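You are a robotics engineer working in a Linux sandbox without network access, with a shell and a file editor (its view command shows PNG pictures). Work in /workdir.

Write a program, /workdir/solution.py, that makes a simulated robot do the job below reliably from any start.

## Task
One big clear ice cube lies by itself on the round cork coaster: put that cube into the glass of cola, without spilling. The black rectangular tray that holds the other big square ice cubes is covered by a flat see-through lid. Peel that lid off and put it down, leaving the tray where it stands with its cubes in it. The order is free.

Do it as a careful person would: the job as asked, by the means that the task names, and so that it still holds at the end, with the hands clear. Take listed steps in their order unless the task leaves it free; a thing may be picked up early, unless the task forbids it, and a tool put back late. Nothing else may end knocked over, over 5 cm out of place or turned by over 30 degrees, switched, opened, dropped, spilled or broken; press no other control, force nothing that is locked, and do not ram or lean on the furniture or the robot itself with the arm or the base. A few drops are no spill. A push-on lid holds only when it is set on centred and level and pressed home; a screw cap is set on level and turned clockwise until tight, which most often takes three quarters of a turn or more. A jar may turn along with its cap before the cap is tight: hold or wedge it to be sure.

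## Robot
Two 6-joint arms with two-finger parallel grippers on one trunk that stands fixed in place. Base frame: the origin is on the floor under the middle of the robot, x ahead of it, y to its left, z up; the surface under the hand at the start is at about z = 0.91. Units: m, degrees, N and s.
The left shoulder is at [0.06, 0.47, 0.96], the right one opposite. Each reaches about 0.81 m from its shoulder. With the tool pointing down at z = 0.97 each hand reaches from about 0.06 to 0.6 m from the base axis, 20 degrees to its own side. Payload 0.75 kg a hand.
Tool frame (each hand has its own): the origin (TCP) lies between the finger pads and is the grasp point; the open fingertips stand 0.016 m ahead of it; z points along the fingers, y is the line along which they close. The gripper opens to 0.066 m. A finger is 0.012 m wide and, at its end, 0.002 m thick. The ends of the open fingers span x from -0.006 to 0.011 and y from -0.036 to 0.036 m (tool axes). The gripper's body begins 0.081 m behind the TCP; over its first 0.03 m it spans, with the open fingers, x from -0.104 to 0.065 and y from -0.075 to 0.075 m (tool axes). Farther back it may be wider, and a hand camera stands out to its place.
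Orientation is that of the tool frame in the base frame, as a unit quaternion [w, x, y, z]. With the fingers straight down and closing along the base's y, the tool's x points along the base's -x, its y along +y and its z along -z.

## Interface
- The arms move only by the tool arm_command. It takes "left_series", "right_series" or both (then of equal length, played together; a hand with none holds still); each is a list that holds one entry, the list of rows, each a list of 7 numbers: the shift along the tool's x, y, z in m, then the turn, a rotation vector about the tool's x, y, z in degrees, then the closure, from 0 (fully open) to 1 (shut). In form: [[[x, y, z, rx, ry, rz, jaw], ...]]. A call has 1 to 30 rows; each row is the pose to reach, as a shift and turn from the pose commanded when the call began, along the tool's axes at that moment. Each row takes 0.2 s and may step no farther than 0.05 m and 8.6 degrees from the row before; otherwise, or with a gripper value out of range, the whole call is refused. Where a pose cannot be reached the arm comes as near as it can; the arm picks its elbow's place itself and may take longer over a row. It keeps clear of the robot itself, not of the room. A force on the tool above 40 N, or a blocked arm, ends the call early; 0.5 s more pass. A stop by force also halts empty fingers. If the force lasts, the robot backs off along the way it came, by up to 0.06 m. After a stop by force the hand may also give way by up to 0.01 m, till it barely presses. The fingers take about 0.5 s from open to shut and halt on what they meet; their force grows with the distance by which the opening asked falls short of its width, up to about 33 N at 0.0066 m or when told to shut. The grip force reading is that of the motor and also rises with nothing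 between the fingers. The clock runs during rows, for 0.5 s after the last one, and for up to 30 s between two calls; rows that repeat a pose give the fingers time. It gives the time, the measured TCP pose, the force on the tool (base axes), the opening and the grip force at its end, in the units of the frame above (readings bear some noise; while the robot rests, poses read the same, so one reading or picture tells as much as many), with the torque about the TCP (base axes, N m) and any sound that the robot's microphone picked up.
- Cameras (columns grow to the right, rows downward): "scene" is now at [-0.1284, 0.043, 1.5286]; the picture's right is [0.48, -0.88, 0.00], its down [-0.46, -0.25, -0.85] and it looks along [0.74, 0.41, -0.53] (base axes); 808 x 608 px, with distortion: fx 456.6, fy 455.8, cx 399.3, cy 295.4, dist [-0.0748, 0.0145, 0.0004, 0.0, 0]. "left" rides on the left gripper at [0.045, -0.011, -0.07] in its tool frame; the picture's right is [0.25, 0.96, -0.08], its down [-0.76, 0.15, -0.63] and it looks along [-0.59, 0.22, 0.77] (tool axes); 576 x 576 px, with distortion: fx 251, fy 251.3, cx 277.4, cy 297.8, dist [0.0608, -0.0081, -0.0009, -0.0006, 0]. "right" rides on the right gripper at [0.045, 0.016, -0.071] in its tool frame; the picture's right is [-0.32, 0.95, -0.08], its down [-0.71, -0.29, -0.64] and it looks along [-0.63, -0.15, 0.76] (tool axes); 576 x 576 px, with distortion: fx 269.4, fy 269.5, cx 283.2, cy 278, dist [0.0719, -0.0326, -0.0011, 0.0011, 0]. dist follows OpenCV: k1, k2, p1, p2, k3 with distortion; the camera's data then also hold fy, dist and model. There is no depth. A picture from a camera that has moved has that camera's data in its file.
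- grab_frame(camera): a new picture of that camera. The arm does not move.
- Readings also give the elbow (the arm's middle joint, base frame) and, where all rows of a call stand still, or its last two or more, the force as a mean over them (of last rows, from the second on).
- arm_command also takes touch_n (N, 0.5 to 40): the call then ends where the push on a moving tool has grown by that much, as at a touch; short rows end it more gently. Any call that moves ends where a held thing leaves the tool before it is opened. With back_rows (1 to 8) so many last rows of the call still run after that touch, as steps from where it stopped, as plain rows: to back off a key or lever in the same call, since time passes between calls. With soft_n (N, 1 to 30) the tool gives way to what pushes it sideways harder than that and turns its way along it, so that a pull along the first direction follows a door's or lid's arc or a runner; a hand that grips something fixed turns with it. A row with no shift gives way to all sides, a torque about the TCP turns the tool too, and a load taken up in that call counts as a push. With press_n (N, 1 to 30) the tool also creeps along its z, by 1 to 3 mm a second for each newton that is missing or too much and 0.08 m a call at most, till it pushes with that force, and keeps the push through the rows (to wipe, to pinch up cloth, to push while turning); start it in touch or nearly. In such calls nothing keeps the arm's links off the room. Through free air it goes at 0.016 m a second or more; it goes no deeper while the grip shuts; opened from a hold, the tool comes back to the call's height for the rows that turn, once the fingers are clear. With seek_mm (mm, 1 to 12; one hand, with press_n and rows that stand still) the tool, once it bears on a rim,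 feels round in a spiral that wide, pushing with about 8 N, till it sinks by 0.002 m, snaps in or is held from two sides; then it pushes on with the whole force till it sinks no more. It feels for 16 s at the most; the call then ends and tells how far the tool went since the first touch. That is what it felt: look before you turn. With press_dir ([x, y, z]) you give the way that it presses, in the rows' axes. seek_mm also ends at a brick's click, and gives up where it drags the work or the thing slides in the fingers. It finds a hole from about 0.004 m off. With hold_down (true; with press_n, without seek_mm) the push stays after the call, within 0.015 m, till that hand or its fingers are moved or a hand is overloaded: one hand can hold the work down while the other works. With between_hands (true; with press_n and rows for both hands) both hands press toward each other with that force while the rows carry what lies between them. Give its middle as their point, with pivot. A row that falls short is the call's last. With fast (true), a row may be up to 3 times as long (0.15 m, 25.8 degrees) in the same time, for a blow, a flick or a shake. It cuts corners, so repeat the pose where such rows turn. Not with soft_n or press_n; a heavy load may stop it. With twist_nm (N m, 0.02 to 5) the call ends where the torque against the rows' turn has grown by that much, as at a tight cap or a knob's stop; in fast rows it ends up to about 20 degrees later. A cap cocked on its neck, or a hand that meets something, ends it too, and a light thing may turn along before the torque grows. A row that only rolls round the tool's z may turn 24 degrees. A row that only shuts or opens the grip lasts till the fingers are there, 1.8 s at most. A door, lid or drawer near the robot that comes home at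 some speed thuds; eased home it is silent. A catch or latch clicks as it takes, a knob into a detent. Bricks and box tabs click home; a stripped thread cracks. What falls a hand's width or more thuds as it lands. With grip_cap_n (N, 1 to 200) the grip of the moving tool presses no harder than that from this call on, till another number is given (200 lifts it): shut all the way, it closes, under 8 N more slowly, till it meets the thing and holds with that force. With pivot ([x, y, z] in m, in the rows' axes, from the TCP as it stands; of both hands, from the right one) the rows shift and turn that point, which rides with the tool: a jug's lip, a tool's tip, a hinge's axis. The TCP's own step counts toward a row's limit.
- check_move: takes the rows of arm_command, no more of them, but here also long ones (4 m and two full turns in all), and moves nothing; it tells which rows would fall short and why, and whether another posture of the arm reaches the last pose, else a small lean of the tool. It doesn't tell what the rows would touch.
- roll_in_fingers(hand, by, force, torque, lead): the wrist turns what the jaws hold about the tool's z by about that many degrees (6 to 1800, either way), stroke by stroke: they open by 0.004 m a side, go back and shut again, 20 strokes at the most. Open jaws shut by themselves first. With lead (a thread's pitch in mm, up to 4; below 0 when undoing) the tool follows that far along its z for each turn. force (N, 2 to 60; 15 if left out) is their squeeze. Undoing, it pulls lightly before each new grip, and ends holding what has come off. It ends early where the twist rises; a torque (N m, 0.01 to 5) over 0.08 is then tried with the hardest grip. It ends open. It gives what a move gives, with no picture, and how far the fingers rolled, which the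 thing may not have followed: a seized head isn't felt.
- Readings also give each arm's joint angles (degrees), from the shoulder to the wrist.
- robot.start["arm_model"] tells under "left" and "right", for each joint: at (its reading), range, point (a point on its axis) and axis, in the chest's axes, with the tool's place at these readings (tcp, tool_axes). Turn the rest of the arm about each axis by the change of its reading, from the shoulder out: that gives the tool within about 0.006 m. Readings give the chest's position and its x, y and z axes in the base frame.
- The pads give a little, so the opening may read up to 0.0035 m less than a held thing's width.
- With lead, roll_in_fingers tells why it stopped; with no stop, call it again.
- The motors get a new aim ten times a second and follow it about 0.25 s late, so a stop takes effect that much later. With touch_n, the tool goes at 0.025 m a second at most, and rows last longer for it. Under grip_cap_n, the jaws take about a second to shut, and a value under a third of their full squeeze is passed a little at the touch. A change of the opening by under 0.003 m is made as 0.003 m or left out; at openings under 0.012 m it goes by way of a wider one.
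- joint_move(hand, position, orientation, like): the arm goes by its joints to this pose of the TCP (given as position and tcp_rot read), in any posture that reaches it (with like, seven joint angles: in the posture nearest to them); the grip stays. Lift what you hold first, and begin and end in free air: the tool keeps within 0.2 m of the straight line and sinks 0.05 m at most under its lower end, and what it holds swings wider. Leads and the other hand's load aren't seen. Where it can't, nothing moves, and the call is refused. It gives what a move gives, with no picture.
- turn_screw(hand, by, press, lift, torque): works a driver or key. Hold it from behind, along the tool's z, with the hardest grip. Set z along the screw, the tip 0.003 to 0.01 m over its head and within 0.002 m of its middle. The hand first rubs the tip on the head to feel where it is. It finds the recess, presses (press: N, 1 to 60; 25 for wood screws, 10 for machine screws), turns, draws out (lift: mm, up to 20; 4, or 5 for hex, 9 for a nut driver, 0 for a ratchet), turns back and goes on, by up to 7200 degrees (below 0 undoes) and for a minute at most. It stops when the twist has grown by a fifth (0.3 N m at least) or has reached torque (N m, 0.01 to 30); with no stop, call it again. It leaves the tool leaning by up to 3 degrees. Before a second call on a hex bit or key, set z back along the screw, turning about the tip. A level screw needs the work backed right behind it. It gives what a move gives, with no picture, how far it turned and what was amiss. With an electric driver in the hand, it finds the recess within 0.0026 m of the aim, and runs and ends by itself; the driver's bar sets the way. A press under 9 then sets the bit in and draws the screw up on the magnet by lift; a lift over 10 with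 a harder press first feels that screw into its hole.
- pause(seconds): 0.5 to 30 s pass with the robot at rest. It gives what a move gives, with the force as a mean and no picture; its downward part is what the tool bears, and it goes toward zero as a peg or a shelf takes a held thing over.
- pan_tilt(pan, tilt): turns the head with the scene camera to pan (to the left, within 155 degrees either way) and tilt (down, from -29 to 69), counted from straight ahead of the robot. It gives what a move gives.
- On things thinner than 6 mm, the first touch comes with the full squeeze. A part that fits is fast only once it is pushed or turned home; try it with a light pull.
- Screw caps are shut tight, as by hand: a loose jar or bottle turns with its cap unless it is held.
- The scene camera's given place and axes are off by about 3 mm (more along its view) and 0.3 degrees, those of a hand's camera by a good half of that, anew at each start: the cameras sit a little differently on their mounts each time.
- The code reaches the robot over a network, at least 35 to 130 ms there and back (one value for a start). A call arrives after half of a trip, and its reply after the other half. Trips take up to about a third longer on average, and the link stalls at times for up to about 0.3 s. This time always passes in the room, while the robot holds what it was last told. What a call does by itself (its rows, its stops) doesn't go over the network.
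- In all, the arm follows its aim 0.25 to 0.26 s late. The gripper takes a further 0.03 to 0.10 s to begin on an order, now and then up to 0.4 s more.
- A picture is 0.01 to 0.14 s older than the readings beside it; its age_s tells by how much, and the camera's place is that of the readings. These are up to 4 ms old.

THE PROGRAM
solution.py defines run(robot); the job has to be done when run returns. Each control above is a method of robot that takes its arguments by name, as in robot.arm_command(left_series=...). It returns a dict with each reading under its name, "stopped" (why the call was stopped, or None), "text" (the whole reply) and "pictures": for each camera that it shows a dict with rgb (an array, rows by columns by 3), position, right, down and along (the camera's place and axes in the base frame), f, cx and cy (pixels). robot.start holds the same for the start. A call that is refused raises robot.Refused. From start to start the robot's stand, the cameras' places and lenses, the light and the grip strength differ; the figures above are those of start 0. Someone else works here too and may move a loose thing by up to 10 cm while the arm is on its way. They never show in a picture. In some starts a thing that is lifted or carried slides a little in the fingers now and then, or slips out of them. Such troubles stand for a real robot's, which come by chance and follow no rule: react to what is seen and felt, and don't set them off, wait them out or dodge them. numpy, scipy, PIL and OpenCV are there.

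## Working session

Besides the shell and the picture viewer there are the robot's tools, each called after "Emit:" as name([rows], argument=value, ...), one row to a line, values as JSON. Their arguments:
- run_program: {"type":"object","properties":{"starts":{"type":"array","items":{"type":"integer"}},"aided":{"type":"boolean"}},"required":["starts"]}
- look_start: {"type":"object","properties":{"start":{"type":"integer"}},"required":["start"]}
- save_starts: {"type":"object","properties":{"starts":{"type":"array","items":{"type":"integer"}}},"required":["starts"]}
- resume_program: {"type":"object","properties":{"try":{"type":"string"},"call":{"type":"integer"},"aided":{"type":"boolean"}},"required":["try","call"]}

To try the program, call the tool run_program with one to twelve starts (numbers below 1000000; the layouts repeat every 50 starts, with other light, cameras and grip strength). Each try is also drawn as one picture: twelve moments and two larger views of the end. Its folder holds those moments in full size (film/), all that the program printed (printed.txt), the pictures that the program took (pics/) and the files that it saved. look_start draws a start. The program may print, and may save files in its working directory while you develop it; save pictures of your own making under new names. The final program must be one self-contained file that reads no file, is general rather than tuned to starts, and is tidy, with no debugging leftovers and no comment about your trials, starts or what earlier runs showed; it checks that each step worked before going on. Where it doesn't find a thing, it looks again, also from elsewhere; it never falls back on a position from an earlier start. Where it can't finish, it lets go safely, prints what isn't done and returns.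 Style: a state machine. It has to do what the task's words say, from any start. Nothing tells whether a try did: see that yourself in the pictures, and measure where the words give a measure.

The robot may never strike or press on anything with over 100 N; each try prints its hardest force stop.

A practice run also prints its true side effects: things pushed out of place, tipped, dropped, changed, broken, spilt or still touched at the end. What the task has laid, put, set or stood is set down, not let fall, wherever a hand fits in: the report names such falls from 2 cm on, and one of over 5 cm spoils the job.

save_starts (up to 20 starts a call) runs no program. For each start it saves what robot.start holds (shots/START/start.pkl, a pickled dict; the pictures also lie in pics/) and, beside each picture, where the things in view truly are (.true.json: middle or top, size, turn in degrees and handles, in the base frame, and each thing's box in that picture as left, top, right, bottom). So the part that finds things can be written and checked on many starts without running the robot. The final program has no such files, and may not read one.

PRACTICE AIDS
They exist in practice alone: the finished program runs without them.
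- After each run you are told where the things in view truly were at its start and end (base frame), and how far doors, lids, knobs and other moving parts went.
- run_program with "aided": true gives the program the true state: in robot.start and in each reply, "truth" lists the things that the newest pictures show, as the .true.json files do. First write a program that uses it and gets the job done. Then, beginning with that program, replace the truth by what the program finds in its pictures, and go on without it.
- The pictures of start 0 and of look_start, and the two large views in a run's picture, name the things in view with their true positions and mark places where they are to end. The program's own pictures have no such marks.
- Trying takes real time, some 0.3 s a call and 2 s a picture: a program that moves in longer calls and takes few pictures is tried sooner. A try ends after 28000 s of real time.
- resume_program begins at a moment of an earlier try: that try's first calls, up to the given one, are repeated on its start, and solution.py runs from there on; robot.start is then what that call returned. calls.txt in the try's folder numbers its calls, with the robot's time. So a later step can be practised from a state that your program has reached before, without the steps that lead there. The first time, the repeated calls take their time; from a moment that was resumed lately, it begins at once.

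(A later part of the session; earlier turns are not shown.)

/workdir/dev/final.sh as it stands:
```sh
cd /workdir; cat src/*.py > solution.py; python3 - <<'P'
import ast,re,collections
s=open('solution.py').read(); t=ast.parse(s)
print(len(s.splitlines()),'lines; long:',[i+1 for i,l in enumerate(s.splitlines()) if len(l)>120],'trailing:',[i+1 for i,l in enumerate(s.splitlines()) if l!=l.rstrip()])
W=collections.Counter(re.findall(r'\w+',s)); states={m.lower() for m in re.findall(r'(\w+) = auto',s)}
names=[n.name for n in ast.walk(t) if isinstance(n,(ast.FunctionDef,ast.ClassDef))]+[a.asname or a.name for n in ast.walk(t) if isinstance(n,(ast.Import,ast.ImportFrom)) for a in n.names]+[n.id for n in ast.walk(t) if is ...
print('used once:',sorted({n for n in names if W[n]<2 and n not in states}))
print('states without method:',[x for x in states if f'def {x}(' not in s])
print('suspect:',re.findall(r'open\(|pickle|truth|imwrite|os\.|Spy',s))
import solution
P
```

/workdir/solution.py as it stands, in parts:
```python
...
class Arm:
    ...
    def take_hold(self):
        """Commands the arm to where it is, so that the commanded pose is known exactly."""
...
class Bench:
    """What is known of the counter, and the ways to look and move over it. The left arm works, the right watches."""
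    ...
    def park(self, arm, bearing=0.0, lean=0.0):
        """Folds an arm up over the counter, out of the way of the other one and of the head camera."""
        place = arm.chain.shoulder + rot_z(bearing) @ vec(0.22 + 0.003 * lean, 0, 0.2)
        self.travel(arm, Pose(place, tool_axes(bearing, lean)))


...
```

View /workdir/pics/z.png

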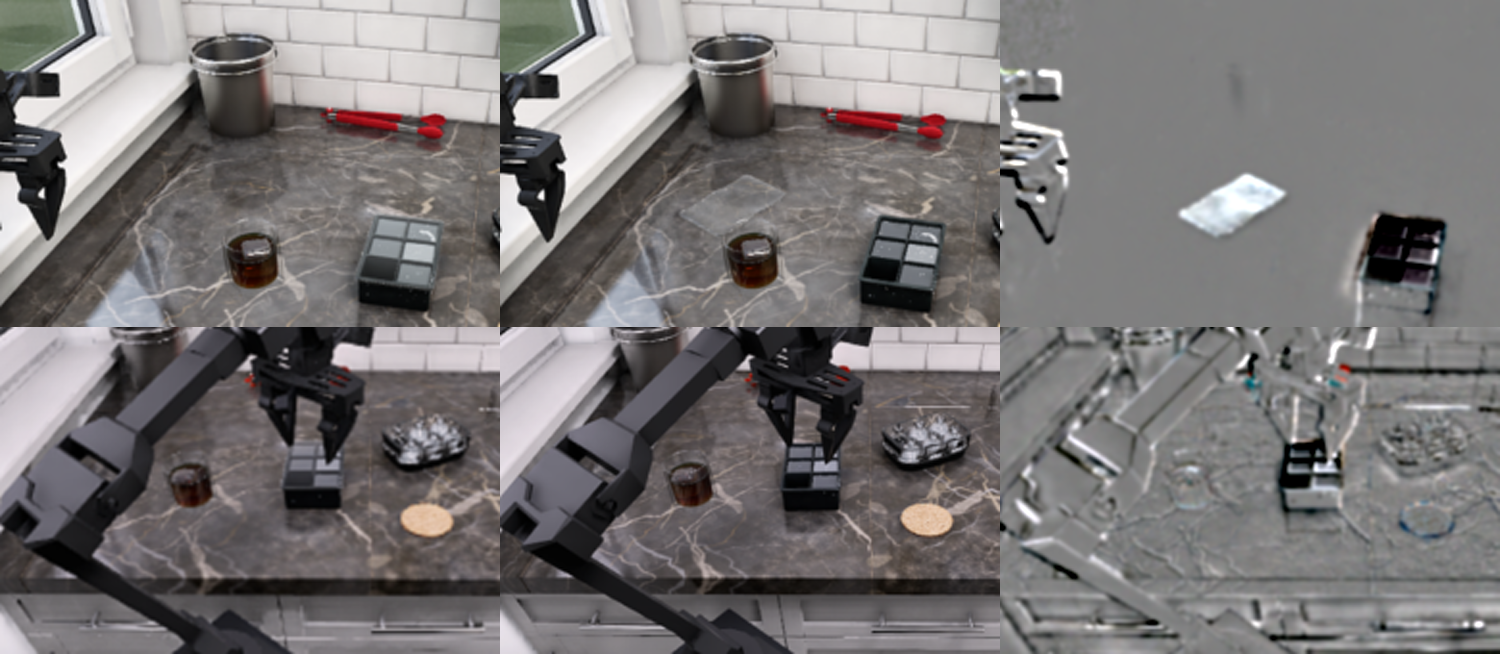

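```bash
cd /workdir && tail -1 runs/087_start4116/calls.txt && cp dev/final_v5.py solution.py && cat >> solution.py <<'P'


def run(robot):
    b = Bench(robot); b.arm.take_hold(); b.park(b.arm, -45)
    for t in robot.grab_frame(camera="scene")["truth"]:
        if "lid of the big" in t["name"]: print(t)
    b.park(b.arm, 55, 25)
    for t in robot.grab_frame(camera="left")["truth"]:
        if "lid of the big" in t["name"]: print(t)
P
python3 -c "import solution"
```

```text
148 271.9 s arm_command
```

Emit:
resume_program(try="087_start4116", call=148, aided=true)

```text
start 4116: the program ran to its end; ended at 285 s after 6 calls; force stops 0; side effects: none; picture: runs/088_start4116/film.png
truly, at the start (base frame, m): big ice cube in the cola middle [0.509, 0.412, 0.943], turned -33.0 degrees; glass of cola middle [0.281, 0.795, 0.963], turned -49.0 degrees; big-cube ice tray middle [0.467, 0.649, 0.942], turned 38.0 degrees; coaster middle [0.509, 0.412, 0.919], turned -33.0 degrees
truly, at the end (base frame, m): big ice cube in the cola middle [0.274, 0.799, 0.967], turned 41.0 degrees; glass of cola middle [0.281, 0.795, 0.963], turned -49.0 degrees; big-cube ice tray middle [0.46, 0.649, 0.942], turned 40.0 degrees; big ice cube middle [0.443, 0.667, 0.942], turned 40.0 degrees; big ice cube middle [0.436, 0.595, 0.942], turned 40.0 degrees; big ice cube middle [0.484, 0.701, 0.942], turned 41.0 degrees; big ice cube middle [0.475, 0.628, 0.942], turned 40.0 degrees; big ice cube middle [0.516, 0.661, 0.942], turned 40.0 degrees; left unit drawer middle [0.243, 0.882, 0.786], slid to 0.0 (shut 0.0, open 0.475); lid of the big-cube ice tray middle [0.299, 1.063, 0.919], turned 42.0 degrees
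truly, parts that move: top drawer unit drawer slides from 0 (shut) to 475 (open) mm: 0 at the start, 0 to 0 on the way, 0 at the end; second drawer unit drawer slides from 0 (shut) to 475 (open) mm: 0 at the start, 0 to 0 on the way, 0 at the end; left unit drawer slides from 0 (shut) to 475 (open) mm: 0 at the start, 0 to 0 on the way, 0 at the end; ice bucket handle turns from 93 (shut) to -93 (open) degrees: 93 at the start, 93 to 93 on the way, 93 at the end; window handle turns from 0 (shut) to 90 (open) degrees: 0 at the start, 0 to 0 on the way, 0 at the end
{'name': 'lid of the big-cube ice tray', 'centre': [0.299, 1.063, 0.919], 'size': [0.17, 0.116, 0.006], 'yaw': 42.0, 'tilt': 0, 'foot_top_z': [0.917, 0.922]}
```

```bash
cd /workdir && sh dev/final.sh && cmp solution.py dev/final_v5.py && echo "restored: identical to the tried build"; tail -4 solution.py; cat runs/088*/printed.txt
```

```text
1403 lines; long: [] trailing: []
used once: ['__matmul__']
states without method: ['end']
suspect: []
restored: identical to the tried build


def run(robot):
    Job(robot).run()
{'name': 'lid of the big-cube ice tray', 'centre': [0.299, 1.063, 0.919], 'size': [0.17, 0.116, 0.006], 'yaw': 42.0, 'tilt': 0, 'foot_top_z': [0.917, 0.922]}
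```

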